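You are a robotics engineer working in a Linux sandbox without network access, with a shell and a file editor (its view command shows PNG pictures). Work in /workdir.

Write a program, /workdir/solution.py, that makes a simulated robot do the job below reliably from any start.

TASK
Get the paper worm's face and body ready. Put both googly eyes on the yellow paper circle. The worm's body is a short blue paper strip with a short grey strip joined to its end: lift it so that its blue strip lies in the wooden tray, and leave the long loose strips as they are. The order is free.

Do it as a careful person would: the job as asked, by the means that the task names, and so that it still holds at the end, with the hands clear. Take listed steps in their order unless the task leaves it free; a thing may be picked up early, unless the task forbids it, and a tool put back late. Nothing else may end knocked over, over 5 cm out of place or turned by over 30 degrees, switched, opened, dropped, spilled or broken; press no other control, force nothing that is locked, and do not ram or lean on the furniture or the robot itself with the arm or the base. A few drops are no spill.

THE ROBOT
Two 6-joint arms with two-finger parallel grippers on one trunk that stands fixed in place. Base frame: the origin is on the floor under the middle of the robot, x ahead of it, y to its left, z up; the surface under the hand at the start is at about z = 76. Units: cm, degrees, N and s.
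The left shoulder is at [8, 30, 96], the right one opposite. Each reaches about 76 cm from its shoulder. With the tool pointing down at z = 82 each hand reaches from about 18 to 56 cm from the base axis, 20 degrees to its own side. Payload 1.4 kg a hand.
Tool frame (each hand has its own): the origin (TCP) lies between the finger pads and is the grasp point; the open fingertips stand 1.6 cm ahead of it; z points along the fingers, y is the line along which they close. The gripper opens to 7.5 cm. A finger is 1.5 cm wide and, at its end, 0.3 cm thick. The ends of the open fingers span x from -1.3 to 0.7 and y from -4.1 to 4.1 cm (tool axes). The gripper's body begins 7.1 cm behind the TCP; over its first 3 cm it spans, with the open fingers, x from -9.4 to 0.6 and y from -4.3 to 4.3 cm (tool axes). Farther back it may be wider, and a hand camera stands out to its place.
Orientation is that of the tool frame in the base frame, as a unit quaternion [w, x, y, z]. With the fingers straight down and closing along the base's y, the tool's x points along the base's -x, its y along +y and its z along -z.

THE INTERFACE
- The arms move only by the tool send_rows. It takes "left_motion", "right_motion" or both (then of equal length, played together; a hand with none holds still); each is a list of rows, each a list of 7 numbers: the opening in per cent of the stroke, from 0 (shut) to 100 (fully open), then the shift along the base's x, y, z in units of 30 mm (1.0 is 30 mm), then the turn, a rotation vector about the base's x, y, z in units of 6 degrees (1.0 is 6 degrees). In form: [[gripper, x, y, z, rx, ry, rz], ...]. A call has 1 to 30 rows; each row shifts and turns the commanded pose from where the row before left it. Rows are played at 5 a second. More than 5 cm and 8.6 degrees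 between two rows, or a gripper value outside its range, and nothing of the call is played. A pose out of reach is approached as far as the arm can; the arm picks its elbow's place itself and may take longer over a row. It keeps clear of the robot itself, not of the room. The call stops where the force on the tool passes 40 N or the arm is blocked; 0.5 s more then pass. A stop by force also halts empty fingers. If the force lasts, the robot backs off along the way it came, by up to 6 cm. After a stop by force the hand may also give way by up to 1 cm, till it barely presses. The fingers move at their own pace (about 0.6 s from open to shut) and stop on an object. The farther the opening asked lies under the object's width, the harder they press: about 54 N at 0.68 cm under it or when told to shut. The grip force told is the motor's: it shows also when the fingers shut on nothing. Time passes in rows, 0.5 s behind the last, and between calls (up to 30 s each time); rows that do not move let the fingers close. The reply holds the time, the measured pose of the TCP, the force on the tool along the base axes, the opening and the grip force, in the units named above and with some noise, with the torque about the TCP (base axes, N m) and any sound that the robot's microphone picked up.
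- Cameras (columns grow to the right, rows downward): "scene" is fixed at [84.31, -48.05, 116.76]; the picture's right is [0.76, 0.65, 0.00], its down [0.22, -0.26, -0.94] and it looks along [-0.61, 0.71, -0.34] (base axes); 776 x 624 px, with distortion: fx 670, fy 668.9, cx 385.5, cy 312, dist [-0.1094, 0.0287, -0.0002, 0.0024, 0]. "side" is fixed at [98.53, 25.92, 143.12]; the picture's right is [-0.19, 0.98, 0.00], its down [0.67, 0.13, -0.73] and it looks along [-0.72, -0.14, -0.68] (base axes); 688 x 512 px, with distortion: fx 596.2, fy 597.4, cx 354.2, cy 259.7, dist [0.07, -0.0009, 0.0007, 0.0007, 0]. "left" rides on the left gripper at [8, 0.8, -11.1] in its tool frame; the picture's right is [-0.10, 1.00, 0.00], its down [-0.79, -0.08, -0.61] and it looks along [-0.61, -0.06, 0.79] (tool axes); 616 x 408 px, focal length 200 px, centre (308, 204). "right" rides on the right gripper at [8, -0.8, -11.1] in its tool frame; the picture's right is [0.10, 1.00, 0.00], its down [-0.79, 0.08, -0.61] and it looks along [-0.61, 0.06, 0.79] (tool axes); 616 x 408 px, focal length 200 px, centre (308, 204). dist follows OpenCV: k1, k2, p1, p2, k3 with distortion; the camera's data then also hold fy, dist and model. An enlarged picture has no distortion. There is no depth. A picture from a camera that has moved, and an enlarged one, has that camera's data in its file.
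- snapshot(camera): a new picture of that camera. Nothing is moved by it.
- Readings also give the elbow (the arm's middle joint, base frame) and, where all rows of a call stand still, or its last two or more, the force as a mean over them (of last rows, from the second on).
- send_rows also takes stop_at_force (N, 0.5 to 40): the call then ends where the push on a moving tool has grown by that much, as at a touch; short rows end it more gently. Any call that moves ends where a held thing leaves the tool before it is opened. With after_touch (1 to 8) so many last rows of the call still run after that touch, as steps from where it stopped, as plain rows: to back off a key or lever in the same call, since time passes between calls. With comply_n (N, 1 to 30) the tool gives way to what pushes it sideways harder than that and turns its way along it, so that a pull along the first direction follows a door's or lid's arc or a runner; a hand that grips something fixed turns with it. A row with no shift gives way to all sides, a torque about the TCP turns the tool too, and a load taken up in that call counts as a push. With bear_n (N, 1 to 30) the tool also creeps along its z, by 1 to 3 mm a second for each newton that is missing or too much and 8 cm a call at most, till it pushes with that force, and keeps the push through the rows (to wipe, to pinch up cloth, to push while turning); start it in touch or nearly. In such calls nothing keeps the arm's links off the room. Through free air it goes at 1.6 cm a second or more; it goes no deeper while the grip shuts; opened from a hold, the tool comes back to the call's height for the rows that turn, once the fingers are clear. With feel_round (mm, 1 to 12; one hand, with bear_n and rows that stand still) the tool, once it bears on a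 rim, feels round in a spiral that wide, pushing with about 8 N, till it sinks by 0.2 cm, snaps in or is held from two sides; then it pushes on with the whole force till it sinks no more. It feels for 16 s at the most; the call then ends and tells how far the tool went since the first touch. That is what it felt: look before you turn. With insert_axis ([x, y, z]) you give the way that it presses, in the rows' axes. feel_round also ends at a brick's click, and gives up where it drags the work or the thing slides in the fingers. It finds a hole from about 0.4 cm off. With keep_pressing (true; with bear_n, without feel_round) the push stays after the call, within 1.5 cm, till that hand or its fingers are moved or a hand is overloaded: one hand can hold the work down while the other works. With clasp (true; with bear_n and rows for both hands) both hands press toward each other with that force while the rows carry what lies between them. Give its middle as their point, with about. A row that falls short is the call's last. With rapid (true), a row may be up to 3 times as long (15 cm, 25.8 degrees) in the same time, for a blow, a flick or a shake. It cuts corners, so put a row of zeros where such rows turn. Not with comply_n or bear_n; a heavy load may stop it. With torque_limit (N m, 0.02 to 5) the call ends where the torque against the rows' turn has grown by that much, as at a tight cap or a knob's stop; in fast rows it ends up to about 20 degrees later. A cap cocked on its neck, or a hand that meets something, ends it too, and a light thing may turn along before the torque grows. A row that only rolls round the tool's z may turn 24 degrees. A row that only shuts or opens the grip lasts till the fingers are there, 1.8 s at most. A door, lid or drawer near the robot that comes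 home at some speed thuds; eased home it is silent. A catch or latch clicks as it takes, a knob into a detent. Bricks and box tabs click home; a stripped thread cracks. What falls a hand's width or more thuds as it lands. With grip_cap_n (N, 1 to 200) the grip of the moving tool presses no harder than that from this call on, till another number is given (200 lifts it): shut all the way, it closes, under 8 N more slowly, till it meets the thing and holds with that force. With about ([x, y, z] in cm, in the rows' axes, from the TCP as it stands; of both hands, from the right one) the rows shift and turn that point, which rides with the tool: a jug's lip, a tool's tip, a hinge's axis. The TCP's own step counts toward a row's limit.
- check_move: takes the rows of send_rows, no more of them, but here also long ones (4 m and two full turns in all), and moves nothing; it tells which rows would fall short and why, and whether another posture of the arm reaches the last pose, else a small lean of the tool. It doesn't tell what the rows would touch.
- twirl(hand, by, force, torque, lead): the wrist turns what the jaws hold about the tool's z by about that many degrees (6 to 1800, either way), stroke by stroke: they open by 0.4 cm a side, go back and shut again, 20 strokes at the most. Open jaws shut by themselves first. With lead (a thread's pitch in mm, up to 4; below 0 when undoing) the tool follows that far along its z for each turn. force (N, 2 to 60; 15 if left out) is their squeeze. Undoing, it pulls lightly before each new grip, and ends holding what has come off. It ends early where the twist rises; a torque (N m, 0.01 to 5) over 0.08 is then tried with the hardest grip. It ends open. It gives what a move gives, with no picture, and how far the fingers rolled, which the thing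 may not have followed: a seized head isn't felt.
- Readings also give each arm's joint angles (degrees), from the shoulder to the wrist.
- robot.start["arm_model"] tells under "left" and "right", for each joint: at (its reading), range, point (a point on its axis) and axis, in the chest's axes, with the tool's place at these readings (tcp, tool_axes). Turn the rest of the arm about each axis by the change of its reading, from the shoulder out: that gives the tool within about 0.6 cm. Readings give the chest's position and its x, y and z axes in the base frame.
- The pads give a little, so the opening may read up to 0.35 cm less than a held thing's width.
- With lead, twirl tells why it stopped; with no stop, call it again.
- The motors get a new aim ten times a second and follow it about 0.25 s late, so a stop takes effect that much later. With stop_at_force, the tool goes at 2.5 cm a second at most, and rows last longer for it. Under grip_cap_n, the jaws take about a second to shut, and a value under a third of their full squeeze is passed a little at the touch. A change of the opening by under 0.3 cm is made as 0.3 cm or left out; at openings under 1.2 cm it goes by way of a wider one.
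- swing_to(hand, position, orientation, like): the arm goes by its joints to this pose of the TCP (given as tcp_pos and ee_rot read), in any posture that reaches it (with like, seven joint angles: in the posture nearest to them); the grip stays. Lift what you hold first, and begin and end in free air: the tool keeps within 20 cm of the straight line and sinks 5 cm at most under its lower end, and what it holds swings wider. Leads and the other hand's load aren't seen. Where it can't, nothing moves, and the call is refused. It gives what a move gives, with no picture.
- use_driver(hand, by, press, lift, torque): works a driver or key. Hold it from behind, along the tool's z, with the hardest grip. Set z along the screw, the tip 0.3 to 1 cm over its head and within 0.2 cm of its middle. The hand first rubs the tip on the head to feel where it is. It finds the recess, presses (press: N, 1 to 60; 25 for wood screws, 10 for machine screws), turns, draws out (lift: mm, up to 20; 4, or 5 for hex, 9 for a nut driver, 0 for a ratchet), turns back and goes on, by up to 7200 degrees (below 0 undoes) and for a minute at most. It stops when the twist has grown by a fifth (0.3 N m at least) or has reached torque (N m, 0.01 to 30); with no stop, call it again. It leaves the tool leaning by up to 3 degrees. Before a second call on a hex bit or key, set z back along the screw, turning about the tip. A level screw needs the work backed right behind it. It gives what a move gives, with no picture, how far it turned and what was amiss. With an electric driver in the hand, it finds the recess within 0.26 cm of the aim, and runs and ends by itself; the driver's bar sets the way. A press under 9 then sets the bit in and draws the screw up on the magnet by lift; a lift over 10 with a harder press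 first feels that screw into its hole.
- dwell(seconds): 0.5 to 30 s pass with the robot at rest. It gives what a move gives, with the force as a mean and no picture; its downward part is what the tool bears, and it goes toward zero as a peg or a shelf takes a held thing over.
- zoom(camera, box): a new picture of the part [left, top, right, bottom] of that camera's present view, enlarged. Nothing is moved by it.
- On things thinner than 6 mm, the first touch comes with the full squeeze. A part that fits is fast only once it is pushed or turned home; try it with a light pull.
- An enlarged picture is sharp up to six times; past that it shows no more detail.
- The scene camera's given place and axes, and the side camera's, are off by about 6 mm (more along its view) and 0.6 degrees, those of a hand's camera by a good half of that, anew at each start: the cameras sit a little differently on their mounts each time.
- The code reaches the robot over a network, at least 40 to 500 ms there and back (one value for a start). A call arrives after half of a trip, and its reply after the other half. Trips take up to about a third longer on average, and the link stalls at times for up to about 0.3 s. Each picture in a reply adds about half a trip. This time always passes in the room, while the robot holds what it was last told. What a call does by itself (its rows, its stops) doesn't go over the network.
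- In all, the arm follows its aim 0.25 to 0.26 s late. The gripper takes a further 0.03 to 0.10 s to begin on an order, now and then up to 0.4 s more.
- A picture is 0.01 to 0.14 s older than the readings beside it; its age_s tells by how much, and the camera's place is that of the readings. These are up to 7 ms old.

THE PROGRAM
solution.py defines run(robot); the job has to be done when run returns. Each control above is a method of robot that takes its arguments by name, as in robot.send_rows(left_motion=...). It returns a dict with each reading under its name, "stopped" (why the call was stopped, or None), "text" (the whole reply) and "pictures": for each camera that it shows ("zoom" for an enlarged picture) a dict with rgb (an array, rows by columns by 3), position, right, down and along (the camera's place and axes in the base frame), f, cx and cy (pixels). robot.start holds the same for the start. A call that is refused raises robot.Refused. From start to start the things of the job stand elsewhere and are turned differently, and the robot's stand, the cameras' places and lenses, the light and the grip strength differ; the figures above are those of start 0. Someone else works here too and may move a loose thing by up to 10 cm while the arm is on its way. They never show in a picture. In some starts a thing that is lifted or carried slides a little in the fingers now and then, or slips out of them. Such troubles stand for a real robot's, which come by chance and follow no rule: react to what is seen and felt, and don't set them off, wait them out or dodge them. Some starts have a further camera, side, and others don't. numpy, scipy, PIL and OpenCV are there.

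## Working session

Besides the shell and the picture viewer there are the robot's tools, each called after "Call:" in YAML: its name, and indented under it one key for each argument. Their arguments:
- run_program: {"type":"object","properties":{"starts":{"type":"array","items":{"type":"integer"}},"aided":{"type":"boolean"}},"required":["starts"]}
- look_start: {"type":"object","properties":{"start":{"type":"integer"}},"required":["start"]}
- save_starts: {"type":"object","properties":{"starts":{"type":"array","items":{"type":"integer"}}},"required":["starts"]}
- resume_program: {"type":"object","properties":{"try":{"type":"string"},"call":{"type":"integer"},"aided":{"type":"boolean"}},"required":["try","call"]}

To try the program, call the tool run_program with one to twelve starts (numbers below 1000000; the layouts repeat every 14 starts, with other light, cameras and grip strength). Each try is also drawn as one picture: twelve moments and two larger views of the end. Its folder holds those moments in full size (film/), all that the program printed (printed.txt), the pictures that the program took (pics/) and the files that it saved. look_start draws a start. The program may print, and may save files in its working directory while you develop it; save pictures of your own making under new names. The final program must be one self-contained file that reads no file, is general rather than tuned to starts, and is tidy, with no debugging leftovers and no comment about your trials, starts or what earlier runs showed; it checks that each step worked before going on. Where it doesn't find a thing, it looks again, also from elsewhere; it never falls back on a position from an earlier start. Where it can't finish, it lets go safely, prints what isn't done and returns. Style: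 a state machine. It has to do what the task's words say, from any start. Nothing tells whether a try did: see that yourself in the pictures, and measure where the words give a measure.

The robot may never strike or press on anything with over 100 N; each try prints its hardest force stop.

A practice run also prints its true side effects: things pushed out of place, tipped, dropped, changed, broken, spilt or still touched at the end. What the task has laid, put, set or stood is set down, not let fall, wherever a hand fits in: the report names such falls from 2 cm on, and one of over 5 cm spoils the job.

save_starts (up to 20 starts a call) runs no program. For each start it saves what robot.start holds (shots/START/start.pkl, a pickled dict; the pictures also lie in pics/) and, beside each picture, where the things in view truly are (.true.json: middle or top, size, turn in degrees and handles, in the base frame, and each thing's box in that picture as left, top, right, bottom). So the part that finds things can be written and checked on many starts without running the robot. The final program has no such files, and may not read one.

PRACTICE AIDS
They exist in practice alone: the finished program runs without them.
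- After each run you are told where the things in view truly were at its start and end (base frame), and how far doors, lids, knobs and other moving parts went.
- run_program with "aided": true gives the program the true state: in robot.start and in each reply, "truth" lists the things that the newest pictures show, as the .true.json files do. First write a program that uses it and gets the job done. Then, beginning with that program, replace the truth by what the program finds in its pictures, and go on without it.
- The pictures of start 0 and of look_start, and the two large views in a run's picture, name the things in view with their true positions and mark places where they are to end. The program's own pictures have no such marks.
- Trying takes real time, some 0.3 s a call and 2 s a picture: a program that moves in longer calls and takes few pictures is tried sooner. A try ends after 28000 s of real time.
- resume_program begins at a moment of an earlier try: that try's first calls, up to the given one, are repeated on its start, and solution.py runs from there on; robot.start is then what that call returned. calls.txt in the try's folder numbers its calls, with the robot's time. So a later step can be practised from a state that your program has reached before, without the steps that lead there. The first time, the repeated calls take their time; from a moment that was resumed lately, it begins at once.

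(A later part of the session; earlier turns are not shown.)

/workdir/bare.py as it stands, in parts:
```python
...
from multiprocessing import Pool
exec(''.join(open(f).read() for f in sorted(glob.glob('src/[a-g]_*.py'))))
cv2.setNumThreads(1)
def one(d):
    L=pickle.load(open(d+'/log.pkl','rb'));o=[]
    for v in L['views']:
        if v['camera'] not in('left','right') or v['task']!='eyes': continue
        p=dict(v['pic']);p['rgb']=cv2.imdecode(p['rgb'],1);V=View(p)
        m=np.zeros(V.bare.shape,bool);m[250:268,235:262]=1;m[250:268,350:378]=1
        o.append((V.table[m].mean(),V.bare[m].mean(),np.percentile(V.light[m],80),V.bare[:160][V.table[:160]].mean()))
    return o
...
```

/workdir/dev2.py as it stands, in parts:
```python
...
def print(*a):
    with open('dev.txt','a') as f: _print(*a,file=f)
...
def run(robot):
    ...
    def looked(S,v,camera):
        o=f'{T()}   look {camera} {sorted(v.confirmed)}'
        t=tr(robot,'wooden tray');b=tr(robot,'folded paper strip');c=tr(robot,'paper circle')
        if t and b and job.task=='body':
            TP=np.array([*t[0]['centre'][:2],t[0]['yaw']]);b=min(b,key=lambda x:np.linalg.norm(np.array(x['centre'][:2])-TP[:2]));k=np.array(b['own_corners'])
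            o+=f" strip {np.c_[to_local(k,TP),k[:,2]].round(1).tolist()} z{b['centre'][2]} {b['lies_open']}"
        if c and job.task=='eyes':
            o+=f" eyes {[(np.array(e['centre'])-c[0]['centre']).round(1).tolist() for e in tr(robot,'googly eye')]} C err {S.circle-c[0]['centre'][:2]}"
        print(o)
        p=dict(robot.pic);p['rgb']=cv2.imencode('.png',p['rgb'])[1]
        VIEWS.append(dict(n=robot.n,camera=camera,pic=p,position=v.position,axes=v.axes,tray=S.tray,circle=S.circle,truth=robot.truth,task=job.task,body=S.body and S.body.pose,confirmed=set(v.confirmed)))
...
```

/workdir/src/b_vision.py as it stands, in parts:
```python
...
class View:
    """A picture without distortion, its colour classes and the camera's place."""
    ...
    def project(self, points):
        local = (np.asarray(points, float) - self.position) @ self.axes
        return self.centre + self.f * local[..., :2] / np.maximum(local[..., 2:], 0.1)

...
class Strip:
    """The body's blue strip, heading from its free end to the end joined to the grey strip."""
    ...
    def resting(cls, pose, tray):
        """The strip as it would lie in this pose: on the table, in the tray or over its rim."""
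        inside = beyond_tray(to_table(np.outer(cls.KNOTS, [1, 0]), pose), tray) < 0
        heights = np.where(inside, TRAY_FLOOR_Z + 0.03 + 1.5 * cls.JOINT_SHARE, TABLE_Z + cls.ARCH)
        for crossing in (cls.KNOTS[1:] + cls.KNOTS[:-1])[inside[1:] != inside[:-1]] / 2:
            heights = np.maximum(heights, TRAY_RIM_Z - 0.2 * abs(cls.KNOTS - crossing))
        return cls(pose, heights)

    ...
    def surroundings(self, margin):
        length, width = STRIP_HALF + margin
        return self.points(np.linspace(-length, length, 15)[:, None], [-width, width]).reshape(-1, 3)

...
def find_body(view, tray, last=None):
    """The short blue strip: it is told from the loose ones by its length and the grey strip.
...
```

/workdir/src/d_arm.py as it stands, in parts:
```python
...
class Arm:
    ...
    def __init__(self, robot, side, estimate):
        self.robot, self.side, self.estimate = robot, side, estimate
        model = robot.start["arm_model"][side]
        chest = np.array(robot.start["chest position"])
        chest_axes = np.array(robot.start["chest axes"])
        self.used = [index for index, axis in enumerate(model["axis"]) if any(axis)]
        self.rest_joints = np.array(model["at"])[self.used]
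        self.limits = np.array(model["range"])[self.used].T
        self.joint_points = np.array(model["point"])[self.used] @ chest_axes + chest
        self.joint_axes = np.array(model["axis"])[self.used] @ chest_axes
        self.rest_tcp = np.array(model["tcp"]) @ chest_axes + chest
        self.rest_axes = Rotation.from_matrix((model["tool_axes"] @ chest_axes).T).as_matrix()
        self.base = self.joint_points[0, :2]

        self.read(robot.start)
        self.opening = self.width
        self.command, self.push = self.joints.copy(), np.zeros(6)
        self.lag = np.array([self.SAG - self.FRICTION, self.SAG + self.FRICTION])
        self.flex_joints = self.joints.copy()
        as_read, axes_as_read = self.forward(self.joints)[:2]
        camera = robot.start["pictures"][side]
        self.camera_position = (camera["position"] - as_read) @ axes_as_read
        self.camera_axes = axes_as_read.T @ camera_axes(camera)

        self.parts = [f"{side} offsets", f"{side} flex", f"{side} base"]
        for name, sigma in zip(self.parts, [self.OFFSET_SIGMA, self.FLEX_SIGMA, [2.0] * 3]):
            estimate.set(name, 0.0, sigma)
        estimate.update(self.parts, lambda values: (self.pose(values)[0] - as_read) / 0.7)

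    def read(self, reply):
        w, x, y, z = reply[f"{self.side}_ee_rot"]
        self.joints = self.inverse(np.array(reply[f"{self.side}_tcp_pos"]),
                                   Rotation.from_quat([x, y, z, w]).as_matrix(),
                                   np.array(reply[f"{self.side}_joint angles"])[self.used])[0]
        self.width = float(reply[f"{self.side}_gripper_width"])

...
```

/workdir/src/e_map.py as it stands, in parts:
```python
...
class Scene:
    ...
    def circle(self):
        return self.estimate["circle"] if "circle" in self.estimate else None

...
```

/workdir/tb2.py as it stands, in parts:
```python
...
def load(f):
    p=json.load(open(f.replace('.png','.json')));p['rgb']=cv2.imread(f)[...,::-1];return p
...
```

```bash
cd /workdir && for d in runs/028_*; do echo == $d; grep -E 'Setback|Error|opening 0|SEARCH|SLIDE|cpu' $d/dev.txt | cut -c1-110 | uniq | head -14; grep -A8 'Setback in lay_body: slip' $d/dev.txt | grep -m1 strip | cut -c1-150;  grep 'look .*strip' $d/dev.txt | tail -1 | cut -c1-150; done
```

```text
== runs/028_start56
 19  32.3   opening 0.0 -> 0.16 11.3
 23  45.1   opening 0.8 -> 0.72 0.1
 25  48.8   opening 0.0 -> 0.16 12.2
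Setback-mimic slip at 0.71 height 19.9 w 0.16
Setback in lay_body: slip
 33  66.9 SLIDE_BODY
cpu 3 done {'body'} {'body': 3, 'slides': 1}
 31  62.6   look scene ['circle', 'tray'] strip [[-7.1, 4.6, 76.5], [4.0, -5.8, 78.5], [8.6, -6.3, 78.8], [-4.9, 6.5, 76.6]] z77.9 0.96
 44  88.2   look left ['circle', 'tray'] strip [[-8.8, 3.6, 76.5], [5.1, -3.3, 76.7], [9.3, -2.5, 78.3], [-7.3, 5.9, 76.6]] z77.2 0.96
== runs/028_start57
 17  34.1   opening 0.0 -> 0.17 12.6
 20  39.4   opening 0.8 -> 0.73 0.1
 22  43.0   opening 0.0 -> 0.0 53.1
Setback-mimic slip at 0.07 height 5.9 w 0.0
Setback in lay_body: slip
Setback in pinch_body: there is no room beside the body
cpu 12 done set() {'body': 14}
 26  48.3   look scene ['circle', 'tray'] strip [[10.1, 2.4, 76.0], [23.9, -3.9, 76.3], [28.3, -2.4, 76.2], [11.5, 4.8, 76.1]] z76.6 0.93
143 295.4   look scene ['circle', 'tray'] strip [[10.1, 2.4, 76.0], [23.9, -3.9, 76.3], [28.3, -2.4, 76.2], [11.5, 4.8, 76.1]] z76.6 0.93
== runs/028_start59
 20  35.2   opening 0.0 -> 0.15 10.5
 23  44.0   opening 0.8 -> 0.73 0.0
 25  47.6   opening 0.0 -> 0.0 0.1
Setback-mimic slip at 0.75 height 7.2 w 0.0
Setback in lay_body: slip
 31  56.9 SLIDE_BODY
 43  87.3 SLIDE_BODY
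 55 111.5 SLIDE_BODY
 66 135.7 SEARCH tray
Setback in inspect_body: not found: tray
 88 174.6 SLIDE_BODY
104 211.6 SEARCH tray
Setback in inspect_body: not found: tray
cpu 9 done set() {'body': 15, 'slides': 4, ('body', 'missed'): 2}
 29  52.9   look scene ['circle', 'tray'] strip [[-0.1, 2.7, 76.5], [-8.6, -9.3, 76.4], [-8.4, -13.9, 76.1], [2.0, 0.9, 76.6]] z77.4 0.94
 88 174.6   look left ['circle', 'tray'] strip [[4.5, 2.2, 76.5], [-3.0, -8.6, 76.3], [-3.1, -13.1, 76.2], [6.6, 0.5, 76.5]] z77.3 0.86
== runs/028_start60
 19  34.9   opening 0.0 -> 0.15 11.4
 22  42.1   opening 0.8 -> 0.72 0.0
 24  45.7   opening 0.0 -> 0.0 0.0
Setback-mimic slip at 0.6 height 6.1 w 0.0
Setback in lay_body: slip
 30  55.1 SLIDE_BODY
 42  82.6 SLIDE_BODY
cpu 3 done {'body'} {'body': 4, 'slides': 2}
 28  50.9   look scene ['circle', 'tray'] strip [[1.7, 2.2, 76.5], [-12.6, 5.2, 76.4], [-16.7, 3.3, 76.1], [1.0, -0.4, 76.6]] z77.4 0.94
 56 107.6   look left ['circle', 'tray'] strip [[9.5, -1.5, 76.6], [-6.2, 3.2, 76.7], [-9.4, 1.0, 79.2], [8.5, -4.0, 76.6]] z77.6 0.95
== runs/028_start61
 19  36.1   opening 0.0 -> 0.17 11.7
 22  43.5   opening 0.8 -> 0.73 0.0
 24  47.3   opening 0.0 -> 0.0 0.1
Setback-mimic slip at 0.45 height 6.1 w 0.0
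Setback in lay_body: slip
Setback in pinch_body: there is no room beside the body
cpu 12 done set() {'body': 14}
 28  53.0   look scene ['circle', 'tray'] strip [[-5.1, -7.5, 78.6], [-15.5, 3.5, 76.3], [-20.1, 4.1, 76.2], [-7.2, -9.2, 78.6]] z77.6 0.95
174 310.8   look scene ['circle', 'tray'] strip [[-5.1, -7.5, 78.6], [-15.5, 3.5, 76.3], [-20.1, 4.1, 76.2], [-7.2, -9.2, 78.6]] z77.6 0.96
== runs/028_start63
 18  32.5   opening 0.0 -> 0.15 10.8
 22  42.5   opening 0.8 -> 0.72 0.0
 24  46.6   opening 0.0 -> 0.15 13.2
Setback-mimic slip at 0.34 height 19.1 w 0.15
Setback in lay_body: slip
 49  99.3   opening 0.0 -> 0.15 13.6
cpu 4 done {'body'} {'body': 3, 'slides': 0}
 30  60.2   look scene ['circle', 'tray'] strip [[-8.9, -9.5, 76.0], [2.7, -19.5, 76.2], [7.3, -19.6, 76.3], [-7.0, -7.6, 76.1]] z76.4 0.96
 62 124.8   look left ['circle', 'tray'] strip [[-9.5, 3.9, 76.5], [4.3, -3.2, 76.6], [8.6, -2.3, 78.0], [-8.0, 6.1, 76.6]] z77.1 0.97
```

```bash
cd /workdir && grep -A60 'Setback in lay_body: slip' runs/028_start59/dev.txt | grep -vE 'eyes seen' | cut -c1-160 | head -42; echo; grep -A24 'Setback in lay_body: slip' runs/028_start57/dev.txt | cut -c1-160; echo; grep -A24 'Setback in lay_body: slip' runs/028_start61/dev.txt | cut -c1-160
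```

```text
Setback in lay_body: slip
 25  47.6 RECOVER
 26  49.5   opening 2.4 -> 2.4 0.0
 29  52.9   look scene ['circle', 'tray'] strip [[-0.1, 2.7, 76.5], [-8.6, -9.3, 76.4], [-8.4, -13.9, 76.1], [2.0, 0.9, 76.6]] z77.4 0.94
            body seen [ 32.88  18.83 -35.63] in tray [-2.74 -2.43] -129 joint z 77.4 over 4.05
 29  52.9 INSPECT_BODY
 31  56.9   look left ['circle', 'tray'] strip [[-0.1, 2.7, 76.5], [-8.6, -9.3, 76.4], [-8.4, -13.9, 76.1], [2.0, 0.9, 76.6]] z77.4 0.94
            body seen [ 36.43  17.54 -30.78] in tray [-4.32 -5.69] -124 joint z 75.5 over 7.52
 31  56.9 SLIDE_BODY
 36  68.7   touch left dz -0.47 xy [-0.   -0.08] at [33.85 19.18 78.1 ] rot [-0.1  0.3  0. ] [0.7, -0.1, 7.3]
 39  78.5   drag err [-0.29  0.12 -0.5 ] [ 0.27  0.18 -0.02] [-2.1, 2.4, 4.8]
 40  80.7 INSPECT_BODY
 43  87.3   look left ['circle', 'tray'] strip [[6.8, 3.2, 76.6], [-2.4, -8.0, 76.3], [-2.8, -12.6, 76.2], [8.8, 1.4, 76.5]] z77.5 0.92
            body seen [ 35.35  24.03 -33.69] in tray [ 2.21 -4.99] -127 joint z 75.4 over 6.47
 43  87.3 SLIDE_BODY
 49  98.5   touch left dz -0.42 xy [-0.07 -0.05] at [36.54 23.11 78.1 ] rot [-0.1 -0.1 -0. ] [-2.8, 1.2, 6.6]
 51 105.8   drag err [-0.18  0.01 -0.45] [ 0.2  -0.7   0.21] [2.1, 0.9, 1.8]
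 52 107.9 INSPECT_BODY
 55 111.5   look left ['circle', 'tray'] strip [[4.6, 3.0, 76.5], [-3.0, -7.9, 76.3], [-3.0, -12.5, 76.2], [6.8, 1.3, 76.8]] z77.6 0.88
            body seen [ 29.84  20.08 -46.17] in tray [ 0.39 -5.35] -125 joint z 77.6 over 4.60
 55 111.5 SLIDE_BODY
 60 121.4   touch left dz -0.45 xy [ 0.06 -0.01] at [30.81 18.93 78.1 ] rot [-0. -0. -0.] [-2.2, 2.5, 7.6]
 62 129.7   drag err [-0.02  0.1  -0.45] [-0.6  -1.25  0.  ] [2.4, -1.5, 0.8]
 63 131.8 INSPECT_BODY
 66 135.7   look left ['circle'] strip [[4.5, 2.2, 76.5], [-3.0, -8.6, 76.3], [-3.1, -13.1, 76.2], [6.6, 0.5, 76.5]] z77.3 0.86
 66 135.7 SEARCH tray
 67 135.7   look scene ['circle'] strip [[4.5, 2.2, 76.5], [-3.0, -8.6, 76.3], [-3.1, -13.1, 76.2], [6.6, 0.5, 76.5]] z77.3 0.86
            body seen [ 24.22  21.32 116.8 ] in tray [0.56 0.38] 38 joint z 77.8 over -0.70
 69 139.3   look left ['circle'] strip [[4.5, 2.2, 76.5], [-3.0, -8.6, 76.3], [-3.1, -13.1, 76.2], [6.6, 0.5, 76.5]] z77.3 0.86
 71 142.5   look left ['circle'] strip [[4.5, 2.2, 76.5], [-3.0, -8.6, 76.3], [-3.1, -13.1, 76.2], [6.6, 0.5, 76.5]] z77.3 0.86
 73 145.8   look left [] strip [[4.5, 2.2, 76.5], [-3.0, -8.6, 76.3], [-3.1, -13.1, 76.2], [6.6, 0.5, 76.5]] z77.3 0.86
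 76 152.8   look right ['circle']
 79 159.8   look left []
 81 164.3   look left []
 83 167.6   look left []
 85 171.7   look left ['circle'] strip [[4.5, 2.2, 76.5], [-3.0, -8.6, 76.3], [-3.1, -13.1, 76.2], [6.6, 0.5, 76.5]] z77.3 0.86
            body seen [ 25.23  20.5  -57.3 ] in tray [-0.15 -0.85] -136 joint z 79.3 over -0.19
Setback in inspect_body: not found: tray
 85 171.7 RECOVER
 86 171.7   look scene ['circle'] strip [[4.5, 2.2, 76.5], [-3.0, -8.6, 76.3], [-3.1, -13.1, 76.2], [6.6, 0.5, 76.5]] z77.3 0.86
            body seen [ 24.16  21.44 116.63] in tray [0.57 0.38] 38 joint z 77.8 over -0.70
 86 171.7 INSPECT_BODY

Setback in lay_body: slip
 22  43.0 RECOVER
 23  44.9   opening 2.4 -> 2.41 0.0
 26  48.3   look scene ['circle', 'tray'] strip [[10.1, 2.4, 76.0], [23.9, -3.9, 76.3], [28.3, -2.4, 76.2], [11.5, 4.8, 76.1]] z76.6 0.93
            body seen [ 56.87  17.07 -25.63] in tray [19.9  -0.19] -22 joint z 76.5 over 19.50
 26  48.3 INSPECT_BODY
 28  53.9   look left ['circle', 'tray'] strip [[10.1, 2.4, 76.0], [23.9, -3.9, 76.3], [28.3, -2.4, 76.2], [11.5, 4.8, 76.1]] z76.6 0.93
            body seen [ 55.38  17.41 -25.97] in tray [18.4   0.04] -22 joint z 76.5 over 18.03
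 28  53.9 PINCH_BODY
            lay left 1 40 65 goal [ 37.01  18.51 -30.54] slant -27
 30  60.1   look left [] strip [[10.1, 2.4, 76.0], [23.9, -3.9, 76.3], [28.3, -2.4, 76.2], [11.5, 4.8, 76.1]] z76.6 0.93
            body seen [ 56.43  17.99 -24.43] in tray [19.41  0.68] -21 joint z 76.5 over 18.50
            lay left 1 40 65 goal [ 37.01  18.51 -30.54] slant -27
 33  65.4   look left [] strip [[10.1, 2.4, 76.0], [23.9, -3.9, 76.3], [28.3, -2.4, 76.2], [11.5, 4.8, 76.1]] z76.6 0.93
            followed (array([-0.94,  0.15]), np.float64(-6.5))
Setback in pinch_body: there is no room beside the body
 33  65.4 RECOVER
 35  67.4   look scene ['circle', 'tray'] strip [[10.1, 2.4, 76.0], [23.9, -3.9, 76.3], [28.3, -2.4, 76.2], [11.5, 4.8, 76.1]] z76.6 0.93
            body seen [ 56.87  17.09 -25.52] in tray [19.92 -0.2 ] -22 joint z 76.5 over 19.58
 35  67.4 INSPECT_BODY
 37  72.8   look left ['circle', 'tray'] strip [[10.1, 2.4, 76.0], [23.9, -3.9, 76.3], [28.3, -2.4, 76.2], [11.5, 4.8, 76.1]] z76.6 0.93
            body seen [ 55.4   17.45 -25.84] in tray [18.43  0.05] -22 joint z 76.5 over 18.08
 37  72.8 PINCH_BODY
            lay left 1 40 65 goal [ 37.    18.53 -30.5 ] slant -27
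 39  79.0   look left [] strip [[10.1, 2.4, 76.0], [23.9, -3.9, 76.3], [28.3, -2.4, 76.2], [11.5, 4.8, 76.1]] z76.6 0.93

Setback in lay_body: slip
 24  47.3 RECOVER
 25  49.3   opening 2.4 -> 2.39 0.0
 28  53.0   look scene ['circle', 'tray'] strip [[-5.1, -7.5, 78.6], [-15.5, 3.5, 76.3], [-20.1, 4.1, 76.2], [-7.2, -9.2, 78.6]] z77.6 0.95
 28  53.0 INSPECT_BODY
 30  57.0   look left ['circle', 'tray'] strip [[-5.1, -7.5, 78.6], [-15.5, 3.5, 76.3], [-20.1, 4.1, 76.2], [-7.2, -9.2, 78.6]] z77.6 0.95
            body seen [ 48.32  24.72 -52.62] in tray [12.47  1.79] -42 joint z 76.7 over 10.23
 30  57.0 PINCH_BODY
            lay left 1 56 65 goal [ 35.72  25.17 -37.24] slant -27
 33  62.6   look left ['tray'] strip [[-5.1, -7.5, 78.6], [-15.5, 3.5, 76.3], [-20.1, 4.1, 76.2], [-7.2, -9.2, 78.6]] z77.6 0.95
            body seen [ 47.8   25.02 -54.8 ] in tray [12.17  1.85] -45 joint z 77.4 over 10.14
            lay left 1 56 65 goal [ 35.49  25.23 -36.64] slant -27
 37  69.8   look left [] strip [[-5.1, -7.5, 78.6], [-15.5, 3.5, 76.3], [-20.1, 4.1, 76.2], [-7.2, -9.2, 78.6]] z77.6 0.96
            followed (array([-0.05,  0.29]), np.float64(-2.0))
Setback in pinch_body: there is no room beside the body
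 37  69.8 RECOVER
 39  72.3   look scene ['circle', 'tray'] strip [[-5.1, -7.5, 78.6], [-15.5, 3.5, 76.3], [-20.1, 4.1, 76.2], [-7.2, -9.2, 78.6]] z77.6 0.96
 39  72.3 INSPECT_BODY
 41  77.0   look left ['circle', 'tray'] strip [[-5.1, -7.5, 78.6], [-15.5, 3.5, 76.3], [-20.1, 4.1, 76.2], [-7.2, -9.2, 78.6]] z77.6 0.96
            body seen [ 48.01  24.82 -54.9 ] in tray [12.45  1.69] -45 joint z 76.1 over 10.56
 41  77.0 PINCH_BODY
            lay left 1 56 65 goal [ 35.46  25.25 -36.68] slant -27
 44  84.4   look left ['tray'] strip [[-5.1, -7.5, 78.6], [-15.5, 3.5, 76.3], [-20.1, 4.1, 76.2], [-7.2, -9.2, 78.6]] z77.6 0.96
            body seen [ 47.73  24.97 -54.79] in tray [12.16  1.76] -45 joint z 76.9 over 10.12
            lay left 1 56 65 goal [ 35.45  25.26 -36.57] slant -27
```

View /workdir/runs/028_start59/film.png

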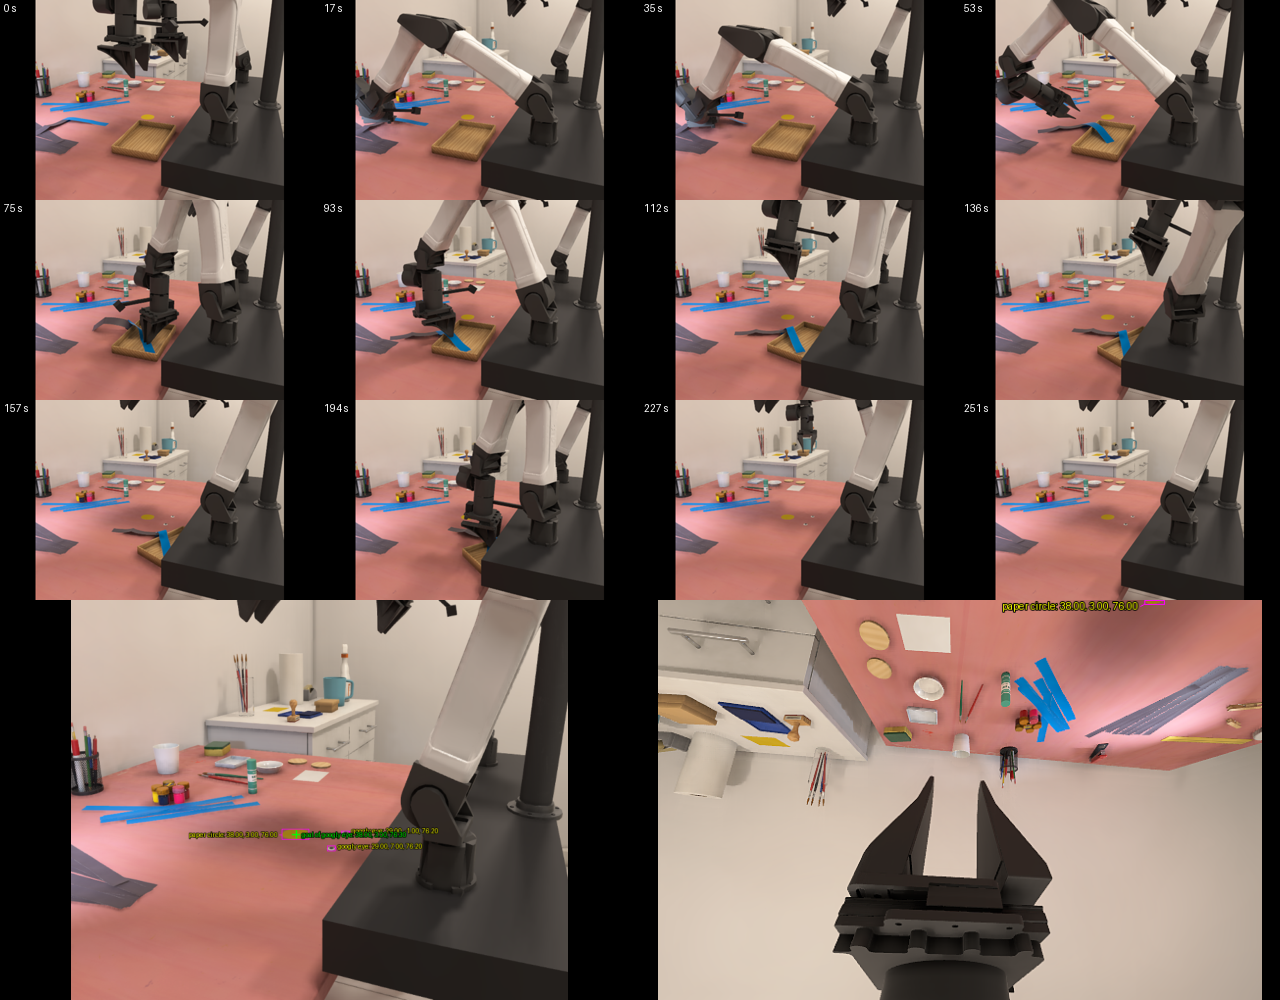

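```bash
cd /workdir && cat > ts.py <<'E'
import sys,pickle,glob
exec(''.join(open(f).read() for f in sorted(glob.glob('src/[a-g]_*.py'))))
np.set_printoptions(precision=1,suppress=True,linewidth=200)
ims=[]
for d,ns in [a.split(':') for a in sys.argv[1:]]:
    L=pickle.load(open('runs/'+d+'/log.pkl','rb'))
    for v in L['views']:
        if str(v['n']) not in ns.split(','): continue
        T=v['truth'];t=[x for x in T if x['name']=='wooden tray' and 'centre' in x];b=[x for x in T if x['name']=='folded paper strip']
        print(d,v['n'],'tray',t and (t[0]['centre'],t[0]['yaw']),'est',v['tray'],[np.array(x['own_corners']).tolist() for x in b][:1])
        p=dict(v['pic']);p['rgb']=cv2.imdecode(p['rgb'],1);V=View(p);V.position,V.axes=v['position'],v['axes']
        im=p['rgb'][:,:,::-1].copy()
        s=find_body(V,v['tray'],Strip.resting(v['body'],v['tray']))
        if s:
            print('    found',s.pose,s.heights)
            for q in V.project(s.surroundings(0)): cv2.circle(im,tuple(int(x) for x in q),1,(0,255,0),-1)
        cv2.putText(im,f"{d} {v['n']}",(5,15),0,.5,(0,255,255));ims.append(cv2.resize(im,(616,408))[:330])
while len(ims)%2: ims.append(ims[0]*0)
cv2.imwrite('v/a.png',np.vstack([np.hstack(ims[i:i+2]) for i in range(0,len(ims),2)]))
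E
python ts.py 028_start59:31,43,55 028_start60:30 028_start57:30,33 028_start61:33,37
```

```text
028_start59 31 tray ([30.0, 21.3, 77.2], 93.0) est [30.5 21.5 93.6] [[[27.3, 21.1, 76.5], [39.7, 13.2, 76.4], [44.3, 13.6, 76.1], [29.0, 23.3, 76.6]]]
    found [ 36.4  17.5 -30.8] [76.5 76.5 76.8 77.1 77.4 77.5 77.7 77.8 77.6 77.1 76.6 76.  75.5]
028_start59 43 tray ([30.0, 21.3, 77.2], 93.0) est [30.5 21.5 93.6] [[[26.4, 27.9, 76.6], [38.1, 19.3, 76.3], [42.7, 19.2, 76.2], [28.1, 30.0, 76.5]]]
    found [ 35.3  24.  -33.7] [76.5 76.5 76.5 76.8 77.1 77.2 77.2 77.3 77.3 77.1 76.5 76.  75.4]
028_start59 55 tray ([24.0, 20.6, 77.2], 79.0) est [24.5 20.7 78.9] [[[21.9, 25.7, 76.5], [31.2, 16.1, 76.3], [35.7, 15.3, 76.2], [24.0, 27.5, 76.8]]]
    found [ 29.8  20.1 -46.2] [76.5 76.5 76.8 77.1 77.4 77.8 78.2 78.5 78.6 78.3 78.1 77.8 77.6]
028_start60 30 tray ([47.0, 19.4, 77.2], -165.0) est [47.1 19.3 15.2] [[[45.9, 16.8, 76.5], [60.5, 17.6, 76.4], [64.0, 20.5, 76.1], [45.9, 19.5, 76.6]]]
    found [53.4 18.1  4.3] [76.5 76.5 76.5 76.8 77.1 77.4 77.7 78.  78.3 78.3 77.9 77.6 77.3]
028_start57 30 tray ([37.1, 18.4, 77.2], -3.0) est [37.  18.5 -3.5] [[[47.3, 20.3, 76.0], [60.8, 13.3, 76.3], [65.2, 14.5, 76.2], [48.8, 22.6, 76.1]]]
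    found [ 56.4  18.  -24.4] [76.  76.  76.  76.1 76.2 76.4 76.5 76.6 76.7 76.7 76.7 76.6 76.5]
028_start57 33 tray ([37.1, 18.4, 77.2], -3.0) est [37.  18.5 -3.5] [[[47.3, 20.3, 76.0], [60.8, 13.3, 76.3], [65.2, 14.5, 76.2], [48.8, 22.6, 76.1]]]
    found [ 55.6  18.5 -31. ] [76.  76.  76.  76.1 76.2 76.4 76.5 76.6 76.7 76.7 76.7 76.6 76.5]
028_start61 33 tray ([36.1, 25.2, 77.2], 170.0) est [35.5 25.2 -9.6] [[[42.4, 31.7, 78.6], [50.8, 19.1, 76.3], [55.2, 17.7, 76.2], [44.8, 33.0, 78.6]]]
    found [ 47.8  25.  -54.8] [78.  78.3 78.3 78.  78.3 78.4 78.2 78.  77.8 77.6 77.4 77.3 77.4]
028_start61 37 tray ([36.1, 25.2, 77.2], 170.0) est [35.5 25.2 -9.6] [[[42.4, 31.7, 78.6], [50.8, 19.1, 76.3], [55.2, 17.7, 76.2], [44.8, 33.0, 78.6]]]
    found [ 48.1  25.1 -56.5] [77.7 78.  78.3 78.3 78.3 78.3 77.9 77.5 77.1 76.7 76.3 76.  75.9]
```

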